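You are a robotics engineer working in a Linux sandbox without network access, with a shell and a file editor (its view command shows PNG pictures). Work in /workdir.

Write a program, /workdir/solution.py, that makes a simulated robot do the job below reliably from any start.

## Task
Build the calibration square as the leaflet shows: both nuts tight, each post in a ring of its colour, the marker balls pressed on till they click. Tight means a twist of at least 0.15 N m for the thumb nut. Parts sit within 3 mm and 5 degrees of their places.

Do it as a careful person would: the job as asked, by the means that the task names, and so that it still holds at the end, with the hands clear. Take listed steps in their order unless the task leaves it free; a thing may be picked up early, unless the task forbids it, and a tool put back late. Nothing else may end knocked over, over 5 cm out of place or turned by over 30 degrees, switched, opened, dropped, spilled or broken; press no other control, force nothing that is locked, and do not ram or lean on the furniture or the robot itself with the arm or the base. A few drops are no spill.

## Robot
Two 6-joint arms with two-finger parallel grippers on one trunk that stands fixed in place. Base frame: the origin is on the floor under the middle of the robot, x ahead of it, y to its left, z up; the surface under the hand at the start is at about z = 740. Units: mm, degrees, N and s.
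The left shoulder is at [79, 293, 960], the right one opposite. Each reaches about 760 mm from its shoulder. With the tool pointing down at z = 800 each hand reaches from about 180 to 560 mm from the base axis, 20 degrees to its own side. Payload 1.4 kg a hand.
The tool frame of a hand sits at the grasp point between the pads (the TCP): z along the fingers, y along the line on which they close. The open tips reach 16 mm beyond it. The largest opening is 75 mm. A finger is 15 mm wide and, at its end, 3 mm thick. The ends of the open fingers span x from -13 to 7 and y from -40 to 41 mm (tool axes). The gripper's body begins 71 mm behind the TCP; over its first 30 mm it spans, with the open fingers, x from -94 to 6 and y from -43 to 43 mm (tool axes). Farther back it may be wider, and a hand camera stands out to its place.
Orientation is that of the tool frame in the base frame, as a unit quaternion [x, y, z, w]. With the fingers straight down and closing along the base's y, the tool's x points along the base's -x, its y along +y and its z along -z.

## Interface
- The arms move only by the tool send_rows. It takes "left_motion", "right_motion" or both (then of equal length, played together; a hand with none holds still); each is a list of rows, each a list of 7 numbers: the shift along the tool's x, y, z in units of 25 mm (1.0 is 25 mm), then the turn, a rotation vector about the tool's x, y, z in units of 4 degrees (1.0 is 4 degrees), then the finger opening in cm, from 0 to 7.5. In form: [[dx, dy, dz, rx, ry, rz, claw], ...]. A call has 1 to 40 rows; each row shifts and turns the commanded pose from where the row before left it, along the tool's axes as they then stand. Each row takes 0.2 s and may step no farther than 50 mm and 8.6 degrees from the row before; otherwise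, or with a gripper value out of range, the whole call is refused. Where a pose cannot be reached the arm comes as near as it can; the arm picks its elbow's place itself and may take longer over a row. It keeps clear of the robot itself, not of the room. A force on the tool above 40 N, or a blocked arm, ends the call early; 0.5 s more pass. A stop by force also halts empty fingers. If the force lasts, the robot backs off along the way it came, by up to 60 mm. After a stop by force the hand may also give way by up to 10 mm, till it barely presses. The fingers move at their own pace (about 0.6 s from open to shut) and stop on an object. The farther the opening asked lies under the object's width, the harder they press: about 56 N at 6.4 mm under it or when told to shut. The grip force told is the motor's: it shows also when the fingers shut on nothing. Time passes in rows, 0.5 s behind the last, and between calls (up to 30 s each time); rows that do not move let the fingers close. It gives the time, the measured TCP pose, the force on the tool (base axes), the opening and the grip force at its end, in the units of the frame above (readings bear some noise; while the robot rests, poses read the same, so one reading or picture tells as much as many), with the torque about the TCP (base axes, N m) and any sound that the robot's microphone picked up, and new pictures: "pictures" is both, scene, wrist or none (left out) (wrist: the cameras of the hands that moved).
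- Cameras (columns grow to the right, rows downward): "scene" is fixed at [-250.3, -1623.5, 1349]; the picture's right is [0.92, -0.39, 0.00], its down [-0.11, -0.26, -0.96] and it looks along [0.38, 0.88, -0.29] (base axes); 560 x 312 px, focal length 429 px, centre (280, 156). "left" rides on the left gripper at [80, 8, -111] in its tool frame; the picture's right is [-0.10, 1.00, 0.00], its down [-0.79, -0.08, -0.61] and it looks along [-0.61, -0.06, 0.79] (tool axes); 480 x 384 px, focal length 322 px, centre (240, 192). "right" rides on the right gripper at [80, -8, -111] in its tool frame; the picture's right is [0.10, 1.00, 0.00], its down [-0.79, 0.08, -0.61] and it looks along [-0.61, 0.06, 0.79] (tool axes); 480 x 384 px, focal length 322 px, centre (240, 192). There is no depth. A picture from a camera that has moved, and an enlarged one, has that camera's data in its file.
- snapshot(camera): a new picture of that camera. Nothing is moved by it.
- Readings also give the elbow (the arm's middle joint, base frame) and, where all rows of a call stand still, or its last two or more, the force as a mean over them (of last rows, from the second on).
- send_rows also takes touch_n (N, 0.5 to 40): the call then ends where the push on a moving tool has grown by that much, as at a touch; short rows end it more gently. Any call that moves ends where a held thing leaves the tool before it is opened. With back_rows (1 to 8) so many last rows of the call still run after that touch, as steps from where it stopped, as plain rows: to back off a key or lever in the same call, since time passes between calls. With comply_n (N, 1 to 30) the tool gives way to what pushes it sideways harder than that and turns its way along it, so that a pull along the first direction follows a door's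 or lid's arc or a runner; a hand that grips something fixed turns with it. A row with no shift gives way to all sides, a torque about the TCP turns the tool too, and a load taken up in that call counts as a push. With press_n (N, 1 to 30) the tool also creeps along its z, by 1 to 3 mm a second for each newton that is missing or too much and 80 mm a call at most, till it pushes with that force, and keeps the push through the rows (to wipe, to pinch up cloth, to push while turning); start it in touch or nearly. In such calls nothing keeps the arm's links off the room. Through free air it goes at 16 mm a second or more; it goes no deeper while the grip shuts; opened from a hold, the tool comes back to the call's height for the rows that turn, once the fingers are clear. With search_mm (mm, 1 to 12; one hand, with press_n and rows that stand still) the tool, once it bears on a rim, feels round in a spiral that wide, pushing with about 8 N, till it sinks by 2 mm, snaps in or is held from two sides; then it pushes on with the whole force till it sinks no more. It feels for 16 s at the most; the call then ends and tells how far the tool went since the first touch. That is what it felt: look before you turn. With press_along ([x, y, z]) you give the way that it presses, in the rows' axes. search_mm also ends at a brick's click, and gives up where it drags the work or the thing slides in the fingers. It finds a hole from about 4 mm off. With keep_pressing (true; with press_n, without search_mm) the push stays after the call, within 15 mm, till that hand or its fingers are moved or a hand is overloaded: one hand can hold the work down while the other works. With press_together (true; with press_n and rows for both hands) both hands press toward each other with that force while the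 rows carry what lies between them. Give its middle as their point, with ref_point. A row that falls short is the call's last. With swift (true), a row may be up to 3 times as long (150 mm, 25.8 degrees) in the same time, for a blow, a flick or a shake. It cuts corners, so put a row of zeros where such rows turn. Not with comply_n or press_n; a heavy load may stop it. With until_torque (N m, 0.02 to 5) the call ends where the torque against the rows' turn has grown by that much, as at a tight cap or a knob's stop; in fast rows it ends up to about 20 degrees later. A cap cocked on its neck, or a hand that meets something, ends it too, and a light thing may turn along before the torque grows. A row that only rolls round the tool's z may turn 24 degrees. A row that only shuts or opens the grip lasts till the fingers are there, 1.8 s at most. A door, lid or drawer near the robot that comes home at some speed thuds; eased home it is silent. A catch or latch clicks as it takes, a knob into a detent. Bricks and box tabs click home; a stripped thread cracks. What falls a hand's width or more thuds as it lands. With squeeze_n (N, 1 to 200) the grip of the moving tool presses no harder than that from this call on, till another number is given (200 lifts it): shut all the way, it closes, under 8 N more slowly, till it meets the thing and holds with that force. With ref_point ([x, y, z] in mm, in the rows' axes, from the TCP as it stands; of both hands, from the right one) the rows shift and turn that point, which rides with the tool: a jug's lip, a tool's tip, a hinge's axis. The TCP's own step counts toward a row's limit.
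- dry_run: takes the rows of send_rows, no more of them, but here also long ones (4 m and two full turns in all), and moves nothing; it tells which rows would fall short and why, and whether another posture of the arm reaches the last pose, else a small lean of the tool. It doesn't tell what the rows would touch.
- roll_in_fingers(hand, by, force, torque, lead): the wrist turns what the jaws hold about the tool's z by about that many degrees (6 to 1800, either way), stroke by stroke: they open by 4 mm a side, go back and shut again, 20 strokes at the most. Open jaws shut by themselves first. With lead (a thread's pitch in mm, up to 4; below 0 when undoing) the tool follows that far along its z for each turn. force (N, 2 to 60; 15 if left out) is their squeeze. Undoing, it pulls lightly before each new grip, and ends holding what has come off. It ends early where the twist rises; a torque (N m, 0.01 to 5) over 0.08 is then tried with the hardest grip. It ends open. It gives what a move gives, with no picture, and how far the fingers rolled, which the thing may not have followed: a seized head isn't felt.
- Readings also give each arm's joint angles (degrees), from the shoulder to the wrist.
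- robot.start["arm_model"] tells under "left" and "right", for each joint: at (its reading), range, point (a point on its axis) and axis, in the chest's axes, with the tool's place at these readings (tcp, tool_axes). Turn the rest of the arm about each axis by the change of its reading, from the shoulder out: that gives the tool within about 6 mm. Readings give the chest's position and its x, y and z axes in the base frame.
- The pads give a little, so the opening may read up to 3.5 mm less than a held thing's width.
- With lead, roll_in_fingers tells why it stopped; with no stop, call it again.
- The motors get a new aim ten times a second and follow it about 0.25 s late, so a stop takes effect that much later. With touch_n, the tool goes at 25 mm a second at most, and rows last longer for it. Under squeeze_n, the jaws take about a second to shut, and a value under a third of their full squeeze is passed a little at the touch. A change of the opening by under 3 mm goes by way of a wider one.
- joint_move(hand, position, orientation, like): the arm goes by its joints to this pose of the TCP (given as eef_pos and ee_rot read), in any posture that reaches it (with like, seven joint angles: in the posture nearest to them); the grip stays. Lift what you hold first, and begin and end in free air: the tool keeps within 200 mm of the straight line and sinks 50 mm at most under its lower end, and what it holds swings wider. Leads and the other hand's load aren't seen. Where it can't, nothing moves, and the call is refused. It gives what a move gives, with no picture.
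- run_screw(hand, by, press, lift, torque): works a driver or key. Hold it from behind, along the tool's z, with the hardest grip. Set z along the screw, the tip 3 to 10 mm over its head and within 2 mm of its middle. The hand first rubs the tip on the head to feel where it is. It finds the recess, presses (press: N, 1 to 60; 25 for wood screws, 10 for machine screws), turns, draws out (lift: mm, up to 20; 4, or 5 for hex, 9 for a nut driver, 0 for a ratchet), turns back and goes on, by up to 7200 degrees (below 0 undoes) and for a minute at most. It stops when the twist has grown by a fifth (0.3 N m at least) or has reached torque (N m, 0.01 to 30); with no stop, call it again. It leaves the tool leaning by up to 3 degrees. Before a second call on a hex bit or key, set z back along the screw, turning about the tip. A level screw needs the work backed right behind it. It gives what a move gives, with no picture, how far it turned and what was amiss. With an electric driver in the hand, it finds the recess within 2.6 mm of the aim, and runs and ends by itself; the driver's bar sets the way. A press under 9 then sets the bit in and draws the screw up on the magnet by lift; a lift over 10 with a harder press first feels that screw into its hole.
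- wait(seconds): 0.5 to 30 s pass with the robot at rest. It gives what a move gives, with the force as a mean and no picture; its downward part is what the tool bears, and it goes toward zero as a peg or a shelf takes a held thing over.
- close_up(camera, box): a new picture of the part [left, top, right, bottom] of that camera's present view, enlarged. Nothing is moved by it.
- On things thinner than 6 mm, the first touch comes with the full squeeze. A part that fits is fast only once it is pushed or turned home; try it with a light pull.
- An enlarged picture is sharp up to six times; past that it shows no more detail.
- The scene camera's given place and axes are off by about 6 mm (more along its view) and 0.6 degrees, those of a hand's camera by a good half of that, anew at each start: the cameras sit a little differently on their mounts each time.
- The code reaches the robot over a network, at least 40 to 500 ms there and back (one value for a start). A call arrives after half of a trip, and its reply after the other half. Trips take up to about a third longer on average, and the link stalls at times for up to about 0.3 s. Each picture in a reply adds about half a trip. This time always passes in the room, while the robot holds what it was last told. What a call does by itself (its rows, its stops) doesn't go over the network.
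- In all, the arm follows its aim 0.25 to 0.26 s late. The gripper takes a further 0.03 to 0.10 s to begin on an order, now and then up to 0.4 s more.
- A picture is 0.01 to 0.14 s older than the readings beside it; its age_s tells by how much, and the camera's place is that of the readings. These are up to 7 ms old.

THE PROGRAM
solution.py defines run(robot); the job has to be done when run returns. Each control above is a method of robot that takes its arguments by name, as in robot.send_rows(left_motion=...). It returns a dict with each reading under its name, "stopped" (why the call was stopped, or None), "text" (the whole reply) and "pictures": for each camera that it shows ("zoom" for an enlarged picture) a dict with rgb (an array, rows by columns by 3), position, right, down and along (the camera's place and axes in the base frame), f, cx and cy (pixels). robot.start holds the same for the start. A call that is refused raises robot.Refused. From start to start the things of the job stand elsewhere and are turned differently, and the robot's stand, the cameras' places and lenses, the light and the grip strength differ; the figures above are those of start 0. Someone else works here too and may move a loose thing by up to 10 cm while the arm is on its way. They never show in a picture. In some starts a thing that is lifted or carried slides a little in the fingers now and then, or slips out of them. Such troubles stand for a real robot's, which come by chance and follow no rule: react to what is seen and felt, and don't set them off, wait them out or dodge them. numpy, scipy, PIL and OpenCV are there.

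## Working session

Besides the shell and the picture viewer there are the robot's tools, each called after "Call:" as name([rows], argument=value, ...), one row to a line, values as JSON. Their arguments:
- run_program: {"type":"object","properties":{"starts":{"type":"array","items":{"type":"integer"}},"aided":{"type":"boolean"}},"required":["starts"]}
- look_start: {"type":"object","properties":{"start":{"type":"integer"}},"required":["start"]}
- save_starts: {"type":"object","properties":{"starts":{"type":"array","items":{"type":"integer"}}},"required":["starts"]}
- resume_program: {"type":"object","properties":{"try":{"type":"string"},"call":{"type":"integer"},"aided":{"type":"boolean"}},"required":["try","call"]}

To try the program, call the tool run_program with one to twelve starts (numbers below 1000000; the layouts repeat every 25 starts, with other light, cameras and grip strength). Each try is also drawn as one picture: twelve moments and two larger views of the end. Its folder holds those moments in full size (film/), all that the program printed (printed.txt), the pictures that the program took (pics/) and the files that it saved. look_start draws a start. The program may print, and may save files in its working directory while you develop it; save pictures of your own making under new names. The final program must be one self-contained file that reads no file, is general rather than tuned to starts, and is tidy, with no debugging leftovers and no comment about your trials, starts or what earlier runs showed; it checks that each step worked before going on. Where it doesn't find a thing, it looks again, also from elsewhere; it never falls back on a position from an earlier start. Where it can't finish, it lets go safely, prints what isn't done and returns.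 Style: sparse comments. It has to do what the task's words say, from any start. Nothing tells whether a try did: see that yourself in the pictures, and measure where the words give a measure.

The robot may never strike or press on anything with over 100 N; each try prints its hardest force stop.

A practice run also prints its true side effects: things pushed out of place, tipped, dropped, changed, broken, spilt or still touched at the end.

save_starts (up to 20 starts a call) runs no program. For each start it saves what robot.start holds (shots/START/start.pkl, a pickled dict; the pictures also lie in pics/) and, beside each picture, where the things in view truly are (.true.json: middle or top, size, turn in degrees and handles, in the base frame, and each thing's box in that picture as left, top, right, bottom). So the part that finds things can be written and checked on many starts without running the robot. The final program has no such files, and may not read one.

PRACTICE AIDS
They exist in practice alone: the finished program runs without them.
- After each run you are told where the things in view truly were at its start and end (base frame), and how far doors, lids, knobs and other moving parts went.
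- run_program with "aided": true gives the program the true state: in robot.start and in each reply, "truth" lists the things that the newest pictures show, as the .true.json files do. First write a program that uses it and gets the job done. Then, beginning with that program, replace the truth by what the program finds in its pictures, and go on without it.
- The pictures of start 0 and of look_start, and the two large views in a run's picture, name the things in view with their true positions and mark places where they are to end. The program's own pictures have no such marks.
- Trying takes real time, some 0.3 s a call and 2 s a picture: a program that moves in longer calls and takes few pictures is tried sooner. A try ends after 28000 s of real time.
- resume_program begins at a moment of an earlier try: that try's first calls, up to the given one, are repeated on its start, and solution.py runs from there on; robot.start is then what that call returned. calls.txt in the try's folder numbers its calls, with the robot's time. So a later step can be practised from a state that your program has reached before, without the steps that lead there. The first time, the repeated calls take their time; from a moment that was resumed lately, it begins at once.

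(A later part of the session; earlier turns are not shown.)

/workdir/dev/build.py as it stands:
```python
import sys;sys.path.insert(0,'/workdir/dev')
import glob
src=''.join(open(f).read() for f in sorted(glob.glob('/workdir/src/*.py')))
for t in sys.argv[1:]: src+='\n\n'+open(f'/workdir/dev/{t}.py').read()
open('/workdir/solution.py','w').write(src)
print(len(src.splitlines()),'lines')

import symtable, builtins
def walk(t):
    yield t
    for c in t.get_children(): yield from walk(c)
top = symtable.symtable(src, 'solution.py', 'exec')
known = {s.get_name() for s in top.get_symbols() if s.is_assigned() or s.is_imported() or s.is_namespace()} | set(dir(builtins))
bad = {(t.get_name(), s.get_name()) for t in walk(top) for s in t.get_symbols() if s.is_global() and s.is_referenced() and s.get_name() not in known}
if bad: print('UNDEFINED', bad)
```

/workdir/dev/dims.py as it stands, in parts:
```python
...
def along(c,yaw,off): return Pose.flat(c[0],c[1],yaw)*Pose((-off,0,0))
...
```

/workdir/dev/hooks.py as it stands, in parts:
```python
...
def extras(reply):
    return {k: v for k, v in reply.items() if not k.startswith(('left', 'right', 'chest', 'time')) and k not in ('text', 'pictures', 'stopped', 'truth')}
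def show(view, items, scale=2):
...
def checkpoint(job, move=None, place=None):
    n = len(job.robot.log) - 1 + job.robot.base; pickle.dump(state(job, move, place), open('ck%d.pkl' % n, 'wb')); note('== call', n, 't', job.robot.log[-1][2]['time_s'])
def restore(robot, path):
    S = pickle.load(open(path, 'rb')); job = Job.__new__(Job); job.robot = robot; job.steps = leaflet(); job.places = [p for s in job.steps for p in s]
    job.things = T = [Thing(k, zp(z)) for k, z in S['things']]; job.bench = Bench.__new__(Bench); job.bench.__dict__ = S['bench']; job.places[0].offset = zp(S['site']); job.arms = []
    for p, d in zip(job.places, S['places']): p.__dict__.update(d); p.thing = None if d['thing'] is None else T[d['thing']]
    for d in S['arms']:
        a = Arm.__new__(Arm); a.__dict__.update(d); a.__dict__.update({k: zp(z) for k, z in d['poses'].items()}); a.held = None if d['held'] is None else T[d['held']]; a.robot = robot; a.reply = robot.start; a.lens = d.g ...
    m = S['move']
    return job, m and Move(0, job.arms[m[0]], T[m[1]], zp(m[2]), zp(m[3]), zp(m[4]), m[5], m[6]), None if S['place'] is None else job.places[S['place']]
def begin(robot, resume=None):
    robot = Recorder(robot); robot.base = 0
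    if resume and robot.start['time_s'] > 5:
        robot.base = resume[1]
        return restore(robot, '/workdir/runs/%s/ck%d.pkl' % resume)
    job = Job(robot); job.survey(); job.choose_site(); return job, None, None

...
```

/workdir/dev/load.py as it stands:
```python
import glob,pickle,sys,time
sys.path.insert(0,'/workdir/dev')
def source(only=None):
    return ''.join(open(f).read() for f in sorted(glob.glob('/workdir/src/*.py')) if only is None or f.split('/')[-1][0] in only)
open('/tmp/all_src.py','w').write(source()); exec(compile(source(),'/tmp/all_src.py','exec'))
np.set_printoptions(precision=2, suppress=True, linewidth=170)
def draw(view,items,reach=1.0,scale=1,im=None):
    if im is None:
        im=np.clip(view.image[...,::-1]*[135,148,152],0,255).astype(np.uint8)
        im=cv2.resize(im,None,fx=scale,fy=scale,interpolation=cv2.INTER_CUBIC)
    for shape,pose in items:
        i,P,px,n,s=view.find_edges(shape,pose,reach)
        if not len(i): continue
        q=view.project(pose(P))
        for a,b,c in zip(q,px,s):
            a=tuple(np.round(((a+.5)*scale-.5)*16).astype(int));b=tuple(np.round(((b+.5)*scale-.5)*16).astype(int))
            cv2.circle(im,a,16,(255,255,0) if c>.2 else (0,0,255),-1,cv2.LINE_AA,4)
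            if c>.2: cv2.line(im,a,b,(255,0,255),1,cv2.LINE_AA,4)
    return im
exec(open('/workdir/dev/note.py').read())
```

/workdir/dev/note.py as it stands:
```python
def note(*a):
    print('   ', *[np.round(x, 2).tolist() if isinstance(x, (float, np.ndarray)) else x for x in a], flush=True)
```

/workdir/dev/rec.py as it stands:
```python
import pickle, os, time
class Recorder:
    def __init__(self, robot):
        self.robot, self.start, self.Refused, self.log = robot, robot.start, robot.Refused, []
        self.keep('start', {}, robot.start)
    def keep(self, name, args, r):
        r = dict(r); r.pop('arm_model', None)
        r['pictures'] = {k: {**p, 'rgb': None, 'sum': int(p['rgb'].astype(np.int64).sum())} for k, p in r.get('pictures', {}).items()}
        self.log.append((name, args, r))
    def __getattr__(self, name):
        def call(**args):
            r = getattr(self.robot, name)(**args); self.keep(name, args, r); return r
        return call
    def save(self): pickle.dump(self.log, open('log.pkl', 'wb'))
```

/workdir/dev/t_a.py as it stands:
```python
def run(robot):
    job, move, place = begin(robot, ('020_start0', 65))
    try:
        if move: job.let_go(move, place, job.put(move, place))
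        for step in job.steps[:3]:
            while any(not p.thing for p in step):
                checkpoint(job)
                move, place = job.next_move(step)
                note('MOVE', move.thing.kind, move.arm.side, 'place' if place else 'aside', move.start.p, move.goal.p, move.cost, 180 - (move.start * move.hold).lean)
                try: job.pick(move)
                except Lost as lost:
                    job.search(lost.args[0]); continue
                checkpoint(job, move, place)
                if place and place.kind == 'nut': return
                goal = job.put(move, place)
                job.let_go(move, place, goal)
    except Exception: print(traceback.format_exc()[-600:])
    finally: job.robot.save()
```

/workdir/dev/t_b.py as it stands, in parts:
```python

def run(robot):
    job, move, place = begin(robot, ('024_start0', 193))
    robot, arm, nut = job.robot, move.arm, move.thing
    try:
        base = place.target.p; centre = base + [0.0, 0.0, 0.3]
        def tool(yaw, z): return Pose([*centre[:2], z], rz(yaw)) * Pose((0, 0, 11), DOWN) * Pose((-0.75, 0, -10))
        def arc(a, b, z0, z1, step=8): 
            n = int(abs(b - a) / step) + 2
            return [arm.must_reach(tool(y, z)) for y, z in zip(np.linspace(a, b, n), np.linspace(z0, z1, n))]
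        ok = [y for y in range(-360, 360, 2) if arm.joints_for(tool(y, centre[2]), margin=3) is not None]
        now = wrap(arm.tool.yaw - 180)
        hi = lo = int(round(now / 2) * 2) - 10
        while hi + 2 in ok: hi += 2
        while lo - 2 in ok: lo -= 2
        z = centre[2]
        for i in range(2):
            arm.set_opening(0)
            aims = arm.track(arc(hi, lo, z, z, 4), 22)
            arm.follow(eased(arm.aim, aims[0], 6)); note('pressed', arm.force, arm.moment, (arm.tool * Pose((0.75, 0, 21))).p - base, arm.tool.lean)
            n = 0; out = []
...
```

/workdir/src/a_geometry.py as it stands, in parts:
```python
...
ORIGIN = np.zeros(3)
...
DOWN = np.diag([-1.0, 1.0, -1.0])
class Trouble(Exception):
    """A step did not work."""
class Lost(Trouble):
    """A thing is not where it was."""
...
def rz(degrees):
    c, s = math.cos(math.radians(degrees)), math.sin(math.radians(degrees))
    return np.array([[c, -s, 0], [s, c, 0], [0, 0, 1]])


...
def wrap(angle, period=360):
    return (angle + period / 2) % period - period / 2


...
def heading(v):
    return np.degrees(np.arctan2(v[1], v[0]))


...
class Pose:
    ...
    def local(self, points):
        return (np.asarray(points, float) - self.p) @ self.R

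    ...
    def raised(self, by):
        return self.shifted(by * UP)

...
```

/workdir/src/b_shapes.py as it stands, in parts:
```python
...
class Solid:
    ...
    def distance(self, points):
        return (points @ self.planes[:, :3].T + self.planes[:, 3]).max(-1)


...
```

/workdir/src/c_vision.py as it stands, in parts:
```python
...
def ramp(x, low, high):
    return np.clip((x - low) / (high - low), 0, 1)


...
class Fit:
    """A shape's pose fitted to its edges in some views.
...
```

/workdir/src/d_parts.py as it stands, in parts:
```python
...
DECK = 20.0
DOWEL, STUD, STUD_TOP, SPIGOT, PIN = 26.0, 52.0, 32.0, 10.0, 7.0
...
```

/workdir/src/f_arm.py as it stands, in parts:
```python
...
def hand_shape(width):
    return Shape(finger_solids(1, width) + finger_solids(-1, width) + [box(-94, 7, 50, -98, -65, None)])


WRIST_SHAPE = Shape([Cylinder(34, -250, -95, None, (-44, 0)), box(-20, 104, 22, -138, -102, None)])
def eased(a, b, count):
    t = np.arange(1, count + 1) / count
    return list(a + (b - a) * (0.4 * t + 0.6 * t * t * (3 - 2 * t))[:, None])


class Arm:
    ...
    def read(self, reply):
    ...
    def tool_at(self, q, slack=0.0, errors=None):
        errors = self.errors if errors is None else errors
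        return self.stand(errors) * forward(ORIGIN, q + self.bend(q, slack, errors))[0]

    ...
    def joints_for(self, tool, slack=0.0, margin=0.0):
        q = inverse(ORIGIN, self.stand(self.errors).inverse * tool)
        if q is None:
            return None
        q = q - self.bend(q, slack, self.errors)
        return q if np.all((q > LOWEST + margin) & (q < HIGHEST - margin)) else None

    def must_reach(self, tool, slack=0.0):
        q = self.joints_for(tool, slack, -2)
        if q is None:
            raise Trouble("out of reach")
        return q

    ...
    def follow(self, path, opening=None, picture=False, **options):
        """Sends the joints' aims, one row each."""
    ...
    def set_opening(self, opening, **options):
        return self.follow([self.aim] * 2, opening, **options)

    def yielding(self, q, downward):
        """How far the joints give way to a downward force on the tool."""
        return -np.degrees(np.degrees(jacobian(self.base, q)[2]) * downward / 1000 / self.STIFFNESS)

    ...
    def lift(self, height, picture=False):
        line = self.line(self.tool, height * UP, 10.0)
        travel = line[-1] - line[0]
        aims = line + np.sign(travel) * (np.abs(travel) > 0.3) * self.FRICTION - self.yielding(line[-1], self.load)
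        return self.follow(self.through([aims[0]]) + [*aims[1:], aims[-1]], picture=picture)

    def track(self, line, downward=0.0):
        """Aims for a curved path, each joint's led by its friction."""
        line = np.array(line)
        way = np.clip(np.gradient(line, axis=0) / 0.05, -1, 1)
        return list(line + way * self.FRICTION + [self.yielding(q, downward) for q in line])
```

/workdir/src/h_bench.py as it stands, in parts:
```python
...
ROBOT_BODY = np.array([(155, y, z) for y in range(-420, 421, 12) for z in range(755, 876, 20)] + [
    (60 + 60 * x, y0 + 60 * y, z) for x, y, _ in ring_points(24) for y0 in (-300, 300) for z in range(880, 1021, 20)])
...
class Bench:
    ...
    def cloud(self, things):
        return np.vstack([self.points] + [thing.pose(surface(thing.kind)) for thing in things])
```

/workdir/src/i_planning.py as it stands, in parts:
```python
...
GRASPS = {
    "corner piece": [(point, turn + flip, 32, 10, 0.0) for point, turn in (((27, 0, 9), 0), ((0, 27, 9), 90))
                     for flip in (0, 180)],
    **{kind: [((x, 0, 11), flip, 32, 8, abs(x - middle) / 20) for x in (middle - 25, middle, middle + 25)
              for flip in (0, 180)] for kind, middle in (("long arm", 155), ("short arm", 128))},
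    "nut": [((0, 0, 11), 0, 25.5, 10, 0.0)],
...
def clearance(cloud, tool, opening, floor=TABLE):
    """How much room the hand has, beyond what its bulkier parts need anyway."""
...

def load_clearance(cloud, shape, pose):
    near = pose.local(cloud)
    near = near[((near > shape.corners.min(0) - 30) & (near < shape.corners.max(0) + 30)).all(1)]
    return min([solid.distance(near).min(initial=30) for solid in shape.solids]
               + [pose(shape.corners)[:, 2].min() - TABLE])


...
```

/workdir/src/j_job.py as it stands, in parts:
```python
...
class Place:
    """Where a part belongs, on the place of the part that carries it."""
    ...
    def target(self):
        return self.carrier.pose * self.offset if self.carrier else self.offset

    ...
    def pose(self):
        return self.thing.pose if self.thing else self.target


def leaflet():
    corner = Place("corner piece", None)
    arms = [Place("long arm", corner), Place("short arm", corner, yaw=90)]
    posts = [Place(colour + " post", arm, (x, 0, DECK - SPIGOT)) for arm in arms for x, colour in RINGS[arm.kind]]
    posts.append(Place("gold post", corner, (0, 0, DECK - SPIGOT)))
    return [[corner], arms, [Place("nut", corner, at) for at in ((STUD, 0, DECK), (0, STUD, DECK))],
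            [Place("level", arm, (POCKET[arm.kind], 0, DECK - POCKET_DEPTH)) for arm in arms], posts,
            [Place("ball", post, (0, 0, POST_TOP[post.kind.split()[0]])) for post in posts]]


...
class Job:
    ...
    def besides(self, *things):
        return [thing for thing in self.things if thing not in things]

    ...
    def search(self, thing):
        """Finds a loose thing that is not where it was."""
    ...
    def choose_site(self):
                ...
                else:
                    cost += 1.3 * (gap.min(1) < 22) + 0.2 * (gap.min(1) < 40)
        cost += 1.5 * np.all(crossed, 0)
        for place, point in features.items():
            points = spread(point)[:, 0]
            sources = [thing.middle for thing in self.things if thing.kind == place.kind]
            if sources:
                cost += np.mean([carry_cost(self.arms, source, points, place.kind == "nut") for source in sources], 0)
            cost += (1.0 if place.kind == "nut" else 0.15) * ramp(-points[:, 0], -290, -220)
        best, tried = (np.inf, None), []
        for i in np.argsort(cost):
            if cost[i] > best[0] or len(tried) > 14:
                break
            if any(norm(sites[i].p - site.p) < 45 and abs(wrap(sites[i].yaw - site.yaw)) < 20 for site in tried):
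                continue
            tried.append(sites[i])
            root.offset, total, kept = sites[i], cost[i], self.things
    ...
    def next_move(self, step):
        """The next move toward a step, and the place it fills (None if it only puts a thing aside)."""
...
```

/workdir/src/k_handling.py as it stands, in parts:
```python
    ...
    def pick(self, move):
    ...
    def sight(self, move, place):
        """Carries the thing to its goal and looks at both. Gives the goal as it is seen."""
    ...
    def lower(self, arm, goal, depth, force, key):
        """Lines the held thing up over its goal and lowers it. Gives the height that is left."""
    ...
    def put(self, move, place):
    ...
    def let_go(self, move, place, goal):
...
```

```bash
cd /workdir && python - <<'E'
open('/workdir/src/l_nuts.py','w').write('''

# ---------------------------------------------------------------- screwing a nut down

PITCH, TWIST, BEARING = 1.0, 0.38, 22.0


class Screwing:
    """Turns a nut that sits on its stud, stroke by stroke. Bearing down keeps the square from turning along."""

    def __init__(self, job, arm, place):
        self.job, self.arm, self.place, self.nut = job, arm, place, place.thing
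        self.hold = Pose(GRASPS["nut"][0][0], DOWN) * Pose((-0.75, 0, -GRASPS["nut"][0][3]))
        self.cloud = job.bench.cloud(job.besides(self.nut))

    def tool(self, yaw):
        return Pose(self.nut.pose.p, rz(yaw)) * self.hold

    @property
    def yaw(self):
        return self.middle + wrap(self.arm.tool.yaw - 180 - self.middle)

    def free_arc(self, push):
        """The longest range of the hand's turn that is in reach and clear."""
        def free(yaw):
            q = self.arm.joints_for(self.tool(yaw), margin=4)
            if q is None or clearance(self.cloud, self.tool(yaw), 40) < 1.5:
                return False
            return clearance(ROBOT_BODY, self.arm.tool_at(q + self.arm.yielding(q, push)), 40, 0) > 12
        self.middle = heading(self.nut.pose.p - self.arm.base)
        yaws = self.middle + np.arange(-132, 133, 4)
        labels, count = ndimage.label([free(yaw) for yaw in yaws])
        yaws = yaws[labels == 1 + np.argmax(np.bincount(labels, minlength=2)[1:])]
        if len(yaws) < 12:
            raise Trouble("no room to turn the nut")
        return yaws[-1], yaws[0]

    def arc(self, start, end, push=0.0, step=8.0):
        yaws = np.linspace(start, end, int(abs(end - start) / step) + 2)
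        return self.arm.track([self.arm.must_reach(self.tool(yaw)) for yaw in yaws], push)

    def turn(self, end, push):
        """One stroke. Gives the twist at its end, and whether that has stopped growing."""
        arm, twists = self.arm, [0.0]
        aims = self.arc(self.yaw, end, push, 6.0 if push == BEARING else 8.0)
        arm.follow(eased(arm.aim, aims[0], int(push / 4) + 1))
        rows = 2 if push == BEARING else 15
        for first in range(1, len(aims), rows):
            arm.follow(aims[first:first + rows])
            twists.append(arm.moment[2])
            if twists[-1] > (TWIST if push == BEARING else 0.18) or len(twists) > 5 and min(twists[-5:]) > 0.2:
                break
        note("twists", np.array(twists), extras(arm.reply))
        arm.follow(eased(arm.aim, arm.must_reach(self.tool(self.yaw)), int(push / 4) + 1))
        return twists[-1]

    def go_back(self, start):
        """Opens, turns back and measures the nut."""
        arm, nut = self.arm, self.nut
        arm.set_opening(40)
        aims = self.arc(self.yaw, start)
        look = self.job.look(arm, arm.follow(aims + aims[-1:], picture=True))
        fit = Fit([look], nut.shape, nut.pose, [2, 2, 0.7, 0.2, 0.2, 1], 3)
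        note("nut", fit.pose.p - self.place.target.p, fit.support, fit.count)
        show(look, [(nut.shape, fit.pose)])
        if fit.support < 0.55:
            raise Lost(nut)
        nut.pose = Pose(fit.pose.p)

    def run(self):
        arm, nut = self.arm, self.nut
        self.middle, near = arm.tool.yaw - 180, False
        for _ in range(24):
            height = nut.pose.p[2] - self.place.target.p[2]
            near = near or height < 1.4
            push = BEARING if near else 2.0
            start, end = self.free_arc(push)
            if arm.opening > 0 or not end < self.yaw <= start:
                self.go_back(start)
                arm.set_opening(0)
            if not 20 < arm.width < 28:
                raise Trouble("lost hold of the nut")
            before = self.yaw
            twist = self.turn(end, push)
            nut.pose = nut.pose.raised(-PITCH * (before - self.yaw) / 360)
            arm.set_opening(40)
            if near and twist > 0.3:
                return self.go_back(self.yaw)
            near = near or twist > 0.18
        raise Trouble("the nut does not get tight")
''')
open('/workdir/dev/t_b.py','w').write('''
def run(robot):
    global TWIST
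    job, move, place = begin(robot, ('024_start0', 193))
    robot, arm, nut = job.robot, move.arm, move.thing
    try:
        place.thing = nut; nut.pose = place.target.raised(0.3); TWIST = 0.62
        Screwing(job, arm, place).run()
        checkpoint(job)
    except Exception: print(traceback.format_exc()[-600:])
    finally: job.robot.save()
''')
s=open('/workdir/src/l_nuts.py').read()
open('/workdir/src/l_nuts.py','w').write(s.replace("len(twists) > 5 and min(twists[-5:]) > 0.2","len(twists) > 7 and min(twists[-7:]) > 0.2"))
E
python dev/build.py rec note hooks t_b
```

```text
1826 lines
```

Call:
resume_program(try="024_start0", call=193)

```text
start 0: the program ran to its end; ended at 522 s after 41 calls; force stops 0; side effects: none; picture: runs/026_start0/film.png
truly, at the start (base frame, mm): corner piece middle [492.0, 277.0, 756.0], turned 17.0 degrees; long arm middle [500.0, 22.0, 750.0], turned -102.0 degrees; short arm middle [341.0, -32.0, 750.0], turned 16.0 degrees; spirit level middle [265.0, 81.0, 749.0], turned 169.0 degrees; spirit level middle [393.0, 75.0, 749.0], turned 126.0 degrees; tall gold post middle [517.0, -332.0, 786.0], turned -92.0 degrees; short red post middle [277.0, -243.0, 759.0], turned -102.0 degrees; medium blue post middle [471.0, -376.0, 775.0], turned -92.0 degrees; short red post middle [462.0, -218.0, 759.0], turned 11.0 degrees; tall gold post middle [516.0, -377.0, 786.0], turned -92.0 degrees; thumb nut middle [356.0, 304.0, 747.0], turned -133.0 degrees; thumb nut middle [337.0, 100.0, 747.0], turned -24.0 degrees; marker ball middle [342.0, -501.0, 754.0], turned 94.0 degrees; marker ball middle [531.0, -142.0, 754.0], turned 34.0 degrees; marker ball middle [304.0, -189.0, 754.0], turned -112.0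 degrees; marker ball middle [493.0, -454.0, 754.0], turned 28.0 degrees
truly, at the end (base frame, mm): corner piece middle [254.0, -64.0, 756.0], turned -97.0 degrees; long arm middle [216.0, -176.0, 750.0], turned -95.0 degrees; short arm middle [344.0, -48.0, 750.0], turned -7.0 degrees; spirit level middle [265.0, 81.0, 749.0], turned 169.0 degrees; spirit level middle [393.0, 75.0, 749.0], turned 126.0 degrees; tall gold post middle [517.0, -332.0, 786.0], turned -92.0 degrees; medium blue post middle [471.0, -376.0, 775.0], turned -92.0 degrees; medium blue post middle [519.0, -287.0, 775.0], turned -92.0 degrees; tall gold post middle [516.0, -377.0, 786.0], turned -92.0 degrees; thumb nut middle [281.0, -40.0, 767.0], turned -88.0 degrees; marker ball middle [342.0, -501.0, 754.0], turned 94.0 degrees; marker ball middle [335.0, -135.0, 754.0], turned 72.0 degrees; marker ball middle [493.0, -454.0, 754.0], turned 28.0 degrees; marker ball middle [553.0, -512.0, 754.0], turned -103.0 degrees; blue data lead middle [298.0, -555.0, 743.0]; blue plug middle [405.0, -529.0, 747.0], turned -90.0 degrees
    nut [1.41, 0.28, 0.36] 0.78 61
    [v001]
    twists [0.0, 0.05, 0.08, 0.04, 0.06, 0.06, 0.01, 0.07] {}
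    nut [1.85, 1.06, 0.17] 0.74 58
    [v002]
    twists [0.0, 0.04, 0.01, 0.05, 0.06, 0.02, 0.08, 0.06] {}
    nut [1.49, 0.55, -0.04] 0.78 61
    [v003]
    twists [0.0, 0.11, 0.08, 0.15, 0.26, 0.35, 0.55, 0.57] {}
    nut [2.05, 2.03, -0.52] 0.76 59
    [v004]
    == call 234 t 521.5
```

```bash
cd /workdir
python - <<'E'
s=open('/workdir/src/l_nuts.py').read()
s=s.replace("1.0, 0.38, 22.0","1.0, 0.33, 22.0")
s=s.replace("""        rows = 2 if push == BEARING else 15
        for first in range(1, len(aims), rows):
            arm.follow(aims[first:first + rows])
            twists.append(arm.moment[2])
            if twists[-1] > (TWIST if push == BEARING else 0.18) or len(twists) > 7 and min(twists[-7:]) > 0.2:
                break
""","""        while aims and twists[-1] < (TWIST if push == BEARING else 0.18) and sum(t > 0.2 for t in twists) < 7:
            rows = 16 if push < BEARING else 1 if twists[-1] > 0.14 else 3
            arm.follow(aims[:rows])
            del aims[:rows]
            twists.append(arm.moment[2])
""")
open('/workdir/src/l_nuts.py','w').write(s)
s=open('/workdir/src/j_job.py').read()
s=s.replace("""[Place("nut", corner, at) for at in ((STUD, 0, DECK), (0, STUD, DECK))]""","""[Place("nut", arm, (STUD, 0, DECK)) for arm in arms]""")
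open('/workdir/src/j_job.py','w').write(s)
open('/workdir/dev/t_a.py','w').write('''
def finish(job, move, place):
    arm = move.arm
    if place and place.kind == 'nut':
        goal = job.sight(move, place)
        left = job.lower(arm, goal, 12, 0, ORIGIN)
        return screw(job, move, place, goal.raised(left))
    if place and place.kind == 'ball':
        goal = job.sight(move, place)
        job.lower(arm, goal, 7, 2, ORIGIN)
        checkpoint(job, move, place)
        for i in range(8):
            r = arm.follow([arm.aim + arm.yielding(arm.q, 3)] * 2)
            note('   push', (arm.tool * arm.grip).p - goal.p, arm.force, extras(r))
            if extras(r): break
        return job.let_go(move, place, goal)
    job.let_go(move, place, job.put(move, place))
def screw(job, move, place, pose):
    place.thing, move.thing.pose, move.arm.held = move.thing, Pose(pose.p), None
    Screwing(job, move.arm, place).run()
    move.arm.lift(30)
def run(robot):
    job, move, place = begin(robot, ('022_start0', 102))
    try:
        screw(job, move, place, place.target.raised(5.5))
        for step in job.steps:
            while any(not p.thing for p in step):
                checkpoint(job)
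                move, place = job.next_move(step)
                note('MOVE', move.thing.kind, move.arm.side, 'place' if place else 'aside', move.start.p, move.goal.p, move.cost, 180 - (move.start * move.hold).lean)
                try: job.pick(move)
                except Lost as lost:
                    job.search(lost.args[0]); continue
                checkpoint(job, move, place)
                finish(job, move, place)
    except Exception: print(traceback.format_exc()[-600:])
    finally: job.robot.save()
''')
E
python dev/build.py rec note hooks t_a
```

```text
1851 lines
```

Call:
resume_program(try="022_start0", call=102)

```text
start 0: the program ran to its end; ended at 634 s after 216 calls; force stops 0; side effects: square nut long is still touched; picture: runs/027_start0/film.png
truly, at the start (base frame, mm): corner piece middle [492.0, 277.0, 756.0], turned 17.0 degrees; long arm middle [500.0, 22.0, 750.0], turned -102.0 degrees; short arm middle [341.0, -32.0, 750.0], turned 16.0 degrees; spirit level middle [265.0, 81.0, 749.0], turned 169.0 degrees; spirit level middle [393.0, 75.0, 749.0], turned 126.0 degrees; tall gold post middle [517.0, -332.0, 786.0], turned -92.0 degrees; short red post middle [277.0, -243.0, 759.0], turned -102.0 degrees; medium blue post middle [471.0, -376.0, 775.0], turned -92.0 degrees; short red post middle [462.0, -218.0, 759.0], turned 11.0 degrees; tall gold post middle [516.0, -377.0, 786.0], turned -92.0 degrees; thumb nut middle [356.0, 304.0, 747.0], turned -133.0 degrees; thumb nut middle [337.0, 100.0, 747.0], turned -24.0 degrees; marker ball middle [342.0, -501.0, 754.0], turned 94.0 degrees; marker ball middle [531.0, -142.0, 754.0], turned 34.0 degrees; marker ball middle [304.0, -189.0,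 754.0], turned -112.0 degrees; marker ball middle [493.0, -454.0, 754.0], turned 28.0 degrees
truly, at the end (base frame, mm): corner piece middle [255.0, -70.0, 756.0], turned -91.0 degrees; long arm middle [226.0, -185.0, 750.0], turned -90.0 degrees; short arm middle [344.0, -43.0, 750.0], turned -1.0 degrees; spirit level middle [393.0, 75.0, 749.0], turned 126.0 degrees; tall gold post middle [517.0, -332.0, 786.0], turned -92.0 degrees; medium blue post middle [471.0, -376.0, 775.0], turned -92.0 degrees; medium blue post middle [519.0, -287.0, 775.0], turned -92.0 degrees; tall gold post middle [516.0, -377.0, 786.0], turned -92.0 degrees; thumb nut middle [227.0, -93.0, 773.0], turned 136.0 degrees; thumb nut middle [280.0, -42.0, 767.0], turned -68.0 degrees; marker ball middle [342.0, -501.0, 754.0], turned 94.0 degrees; marker ball middle [335.0, -135.0, 754.0], turned 72.0 degrees; marker ball middle [304.0, -189.0, 754.0], turned -112.0 degrees; marker ball middle [493.0, -454.0, 754.0], turned 28.0 degrees; marker ball middle [553.0, -512.0, 754.0], turned -103.0 degrees; blue data lead middle [298.0, -555.0, 743.0]
57
    [v011]
    twists [0.0, 0.04] {}
    nut [2.21, -0.63, 1.98] 0.76 59
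    [v012]
    twists [0.0, 0.11] {}
    nut [2.3, -0.58, 1.7] 0.72 56
    [v013]
    twists [0.0, 0.06] {}
    nut [2.16, -1.11, 1.46] 0.79 62
    [v014]
    twists [0.0, 0.07, 0.08, 0.1, 0.13, 0.02] {}
    nut [2.44, -0.59, 1.2] 0.76 59
    [v015]
    twists [0.0, 0.03, -0.01, 0.05, 0.05, 0.07] {}
    nut [2.19, -0.91, 0.96] 0.76 59
    [v016]
    twists [0.0, 0.06, 0.07, 0.01, 0.06, 0.08] {}
    nut [2.37, -0.26, 0.69] 0.78 61
    [v017]
    twists [0.0, 0.0, 0.04, 0.04, 0.09, 0.06] {}
    nut [2.04, -1.12, 0.52] 0.71 55
    [v018]
    twists [0.0, 0.09, 0.08, 0.03, 0.07, 0.07] {}
    nut [2.72, -0.52, 0.29] 0.69 54
    [v019]
    twists [0.0, 0.03, 0.01, 0.06, 0.07, 0.07] {}
    nut [2.68, -0.79, 0.05] 0.74 58
    [v020]
    twists [0.0, 0.04, 0.0, 0.08, 0.03, 0.02] {}
    nut [2.38, -1.03, -0.2] 0.78 61
    [v021]
    twists [0.0, 0.11, 0.06, 0.05, 0.02, 0.02] {}
    nut [2.45, -0.67, -0.49] 0.74 58
    [v022]
    twists [0.0, 0.08, 0.07, 0.09, 0.1, 0.08] {}
    nut [2.52, -0.64, -0.71] 0.77 60
    [v023]
    twists [0.0, 0.21, 0.3, 0.38] {}
    nut [2.69, -0.34, -0.8] 0.78 61
    [v024]
    == call 308 t 608.1
    MOVE nut left place [358.74, 307.45, 740.0] [230.1, -91.96, 759.88] 0.02 0.0
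    [v025]
    seen [0.82, -0.41, -0.01, -0.0, -0.0, 5.35] 0.83 65
    grasp miss [-0.81, 0.86, -1.26] [0.06, 0.15, -0.25]
    closed 24.6 56.3 [-0.39, 0.91, -0.97] [0.14, 0.29, -0.29]
    lifted [-0.11, -0.12, -2.37, -0.03, 0.31, -0.07] [0.8, -0.3, -1.1] 24.6
    == call 313 t 620.1
    grip [0.21, 0.26, 0.24, -0.0, -0.04, -0.26] 0.84 41 0.63
    carrier [1.21, 0.31, -0.03, 0.01, -0.0, -0.2] 0.71 258 0.58
    [v026]
      hover [0.48, -0.79, -0.06] [-0.2, 0.14, -0.16]
      hover [0.39, 0.45, -1.0] [0.26, 0.11, 0.07]
      sunk [-0.21, -0.44, 4.67] [-0.09, 0.28, 0.04] [-0.3, -1.7, 3.1] {}
    [v027]
aceback (most recent call last):
  File "solution.py", line 1849, in run
    finish(job, move, place)
    ~~~~~~^^^^^^^^^^^^^^^^^^
  File "solution.py", line 1821, in finish
    return screw(job, move, place, goal.raised(left))
  File "solution.py", line 1834, in screw
    Screwing(job, move.arm, place).run()
    ~~~~~~~~~~~~~~~~~~~~~~~~~~~~~~~~~~^^
  File "solution.py", line 1725, in run
    start, end = self.free_arc(push)
                 ~~~~~~~~~~~~~^^^^^^
  File "solution.py", line 1684, in free_arc
    raise Trouble("no room to turn the nut")
<run_path>.Trouble: no room to turn the nut
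```

```bash
cd /workdir && export OMP_NUM_THREADS=1 && cat > dev/off.py <<'E'
exec(open('/workdir/dev/load.py').read())
exec(open('/workdir/dev/rec.py').read()); exec(open('/workdir/dev/hooks.py').read())
class Dummy: start={}
def offline(run,call): return restore(Dummy(),'/workdir/runs/%s/ck%d.pkl'%(run,call))
E
cat > /tmp/a.py <<'E'
exec(open('/workdir/dev/off.py').read())
job,move,place=offline('027_start0',313)
arm=job.arms[0]
for p in ([282,-40,761],[230,-92,765]):
  place.thing=move.thing; move.thing.pose=Pose(p)
  S=Screwing(job,arm,place); mid=heading(S.nut.pose.p-arm.base); print(p,mid)
  for yaw in mid+np.arange(-132,133,22):
    q=arm.joints_for(S.tool(yaw),margin=4)
    if q is None: print(round(yaw),None); continue
    t=arm.tool_at(q+arm.yielding(q,22)); near=t.local(ROBOT_BODY)
    print(round(yaw),round(q[5]),'%.1f'%clearance(S.cloud,S.tool(yaw),40),*['%.1f'%clearance(ROBOT_BODY,arm.tool_at(q+arm.yielding(q,f)),40,0) for f in (2,22)],np.array([s.distance(near).min() for s in hand_shape(24).solids+WRIST_SHAPE.solids]).round(), t.p.round())
E
python /tmp/a.py
```

```text
[282, -40, 761] -56.85782623300051
-189 None
-167 98 6.1 11.2 -6.4 [37. 10. 35.  7.  1. 27. 63.] [246.  -3. 731.]
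-145 76 5.4 7.0 -3.7 [44. 22. 35.  8.  3. 38. 55.] [251. -12. 731.]
-123 55 4.8 17.4 8.9 [53. 38. 43. 23. 16. 52. 60.] [258. -20. 730.]
-101 34 4.6 31.0 31.0 [91. 81. 68. 53. 41. 71. 76.] [264. -25. 729.]
-79 14 4.7 31.0 31.0 [109. 109.  74.  66.  57.  92.  65.] [270. -26. 729.]
-57 -6 5.2 31.0 31.0 [ 92.  92.  70.  61.  56. 111.  37.] [275. -24. 729.]
-35 -25 6.1 14.1 10.3 [ 91.  89.  73.  68.  64. 125.  19.] [278. -19. 729.]
-13 -46 6.1 9.2 4.3 [ 99.  99.  90.  88.  87. 131.  13.] [277. -12. 729.]
9 -66 6.1 10.3 3.3 [ 94.  93. 100. 100.  92. 128.  12.] [274.  -3. 729.]
31 -87 5.6 13.4 3.0 [ 68.  64.  84.  84.  61. 117.  12.] [268.   6. 730.]
53 -109 4.8 31.0 13.3 [59. 53. 81. 81. 47. 99. 22.] [261.  14. 731.]
75 None
[230, -92, 765] -66.5549018146054
-199 None
-177 98 -16.0 -16.3 -23.4 [ 12.  -9.  10.  -6. -16. -14.  33.] [200. -47. 730.]
-155 76 -16.0 -16.1 -23.4 [ 14.  -6.  12.  -7. -16.  -8.  25.] [204. -58. 729.]
-133 55 -16.0 -16.1 -22.5 [ 26.   9.  14.  -8. -15.   2.  26.] [209. -67. 729.]
-111 34 -9.2 -10.3 -16.4 [41. 27. 24.  5. -9. 17. 31.] [215. -72. 728.]
-89 14 10.1 17.0 11.0 [77. 77. 41. 29. 18. 36. 44.] [221. -75. 728.]
-67 -6 4.0 1.4 1.2 [61. 61. 36. 27. 18. 54. 10.] [226. -74. 727.]
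-45 -26 4.0 -1.1 -20.1 [ 55.  55.  37.  31.  24.  69. -11.] [229. -69. 727.]
-23 -46 4.0 -1.6 -20.8 [ 55.  55.  45.  41.  37.  77. -12.] [230. -62. 727.]
-1 -66 4.0 -2.0 -18.7 [ 64.  63.  63.  62.  62.  79. -10.] [228. -53. 728.]
21 -88 4.0 -2.7 -22.3 [ 43.  38.  52.  52.  34.  74. -13.] [224. -43. 728.]
43 -110 4.0 -3.4 -24.8 [ 32.  24.  49.  48.  19.  61. -16.] [218. -34. 729.]
65 None
```

```bash
cd /workdir && python - <<'E'
s=open('/workdir/src/l_nuts.py').read()
s=s.replace("""            return clearance(ROBOT_BODY, self.arm.tool_at(q + self.arm.yielding(q, push)), 40, 0) > 12
""","""            return clear_of_body(self.arm.tool_at(q + self.arm.yielding(q, push)))
""")
s=s.replace("""        note("twists", np.array(twists), extras(arm.reply))
""","""        if max(twists) > 0.13 or extras(arm.reply): note("twists", np.array(twists), extras(arm.reply))
""")
s=s.replace("""        note("nut", fit.pose.p - self.place.target.p, fit.support, fit.count)
        show(look, [(nut.shape, fit.pose)])
""","""        print("%.1f(%.2f)" % ((fit.pose.p - self.place.target.p)[2], fit.support), end=" ")
""")
s=s.replace("range(24)","range(40)")
open('/workdir/src/l_nuts.py','w').write(s)
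s=open('/workdir/src/i_planning.py').read()
s=s.replace('''def load_clearance(''','''def clear_of_body(aim):
    """Whether the robot would let the hand be aimed there."""
    near = aim.local(ROBOT_BODY)
    return all(solid.distance(near).min() > 12 for solid in hand_shape(40).solids + WRIST_SHAPE.solids[:1])


def load_clearance(''')
open('/workdir/src/i_planning.py','w').write(s)
s=open('/workdir/src/j_job.py').read()
s=s.replace("""(1.0 if place.kind == "nut" else 0.15) * ramp(-points[:, 0], -290, -220)""","""(2.5 if place.kind == "nut" else 0.4) * ramp(-points[:, 0], -305, -225)""")
open('/workdir/src/j_job.py','w').write(s)
s=open('/workdir/dev/t_a.py').read()
s=s.replace("('022_start0', 102)","('027_start0', 313)").replace("screw(job, move, place, place.target.raised(5.5))","finish(job, move, place)")
open('/workdir/dev/t_a.py','w').write(s)
E
python dev/build.py rec note hooks t_a
```

```text
1856 lines
```

Call:
resume_program(try="027_start0", call=313)

```text
start 0: the program ran to its end; ended at 722 s after 56 calls; force stops 0; side effects: none; picture: runs/028_start0/film.png
truly, at the start (base frame, mm): corner piece middle [492.0, 277.0, 756.0], turned 17.0 degrees; long arm middle [500.0, 22.0, 750.0], turned -102.0 degrees; short arm middle [341.0, -32.0, 750.0], turned 16.0 degrees; spirit level middle [265.0, 81.0, 749.0], turned 169.0 degrees; spirit level middle [393.0, 75.0, 749.0], turned 126.0 degrees; tall gold post middle [517.0, -332.0, 786.0], turned -92.0 degrees; short red post middle [277.0, -243.0, 759.0], turned -102.0 degrees; medium blue post middle [471.0, -376.0, 775.0], turned -92.0 degrees; short red post middle [462.0, -218.0, 759.0], turned 11.0 degrees; tall gold post middle [516.0, -377.0, 786.0], turned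 -92.0 degrees; thumb nut middle [356.0, 304.0, 747.0], turned -133.0 degrees; thumb nut middle [337.0, 100.0, 747.0], turned -24.0 degrees; marker ball middle [342.0, -501.0, 754.0], turned 94.0 degrees; marker ball middle [531.0, -142.0, 754.0], turned 34.0 degrees; marker ball middle [304.0, -189.0, 754.0], turned -112.0 degrees; marker ball middle [493.0, -454.0, 754.0], turned 28.0 degrees
truly, at the end (base frame, mm): corner piece middle [254.0, -69.0, 756.0], turned -93.0 degrees; long arm middle [224.0, -183.0, 750.0], turned -91.0 degrees; short arm middle [343.0, -45.0, 750.0], turned -2.0 degrees; spirit level middle [265.0, 81.0, 749.0], turned 169.0 degrees; spirit level middle [393.0, 75.0, 749.0], turned 126.0 degrees; tall gold post middle [517.0, -332.0, 786.0], turned -92.0 degrees; medium blue post middle [471.0, -376.0, 775.0], turned -92.0 degrees; medium blue post middle [519.0, -287.0, 775.0], turned -92.0 degrees; tall gold post middle [516.0, -377.0, 786.0], turned -92.0 degrees; thumb nut middle [224.0, -92.0, 771.0], turned 37.0 degrees; thumb nut middle [279.0, -43.0, 767.0], turned -70.0 degrees; marker ball middle [342.0, -501.0, 754.0], turned 94.0 degrees; marker ball middle [531.0, -142.0, 754.0], turned 34.0 degrees; marker ball middle [335.0, -135.0, 754.0], turned 72.0 degrees; marker ball middle [304.0, -189.0, 754.0], turned -112.0 degrees; marker ball middle [493.0, -454.0, 754.0], turned 28.0 degrees
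    grip [0.15, 0.24, 0.24, 0.0, -0.05, -4.02] 0.82 41 0.64
    carrier [1.03, 0.17, -0.06, 0.01, -0.0, -0.28] 0.71 268 0.6
    [v001]
      hover [0.35, -0.11, -0.46] [0.23, -0.06, -0.25]
      sunk [-0.35, -0.38, 4.71] [0.04, 0.13, -0.26] [-0.7, 0.8, 3.6] {}
    [v002]
4.7(0.85) 4.4(0.86) 4.0(0.78) 3.7(0.81) 3.4(0.85) 3.0(0.83) aceback (most recent call last):
  File "solution.py", line 1844, in run
    finish(job, move, place)
    ~~~~~~^^^^^^^^^^^^^^^^^^
  File "solution.py", line 1826, in finish
    return screw(job, move, place, goal.raised(left))
  File "solution.py", line 1839, in screw
    Screwing(job, move.arm, place).run()
    ~~~~~~~~~~~~~~~~~~~~~~~~~~~~~~~~~~^^
  File "solution.py", line 1730, in run
    start, end = self.free_arc(push)
                 ~~~~~~~~~~~~~^^^^^^
  File "solution.py", line 1690, in free_arc
    raise Trouble("no room to turn the nut")
<run_path>.Trouble: no room to turn the nut
```

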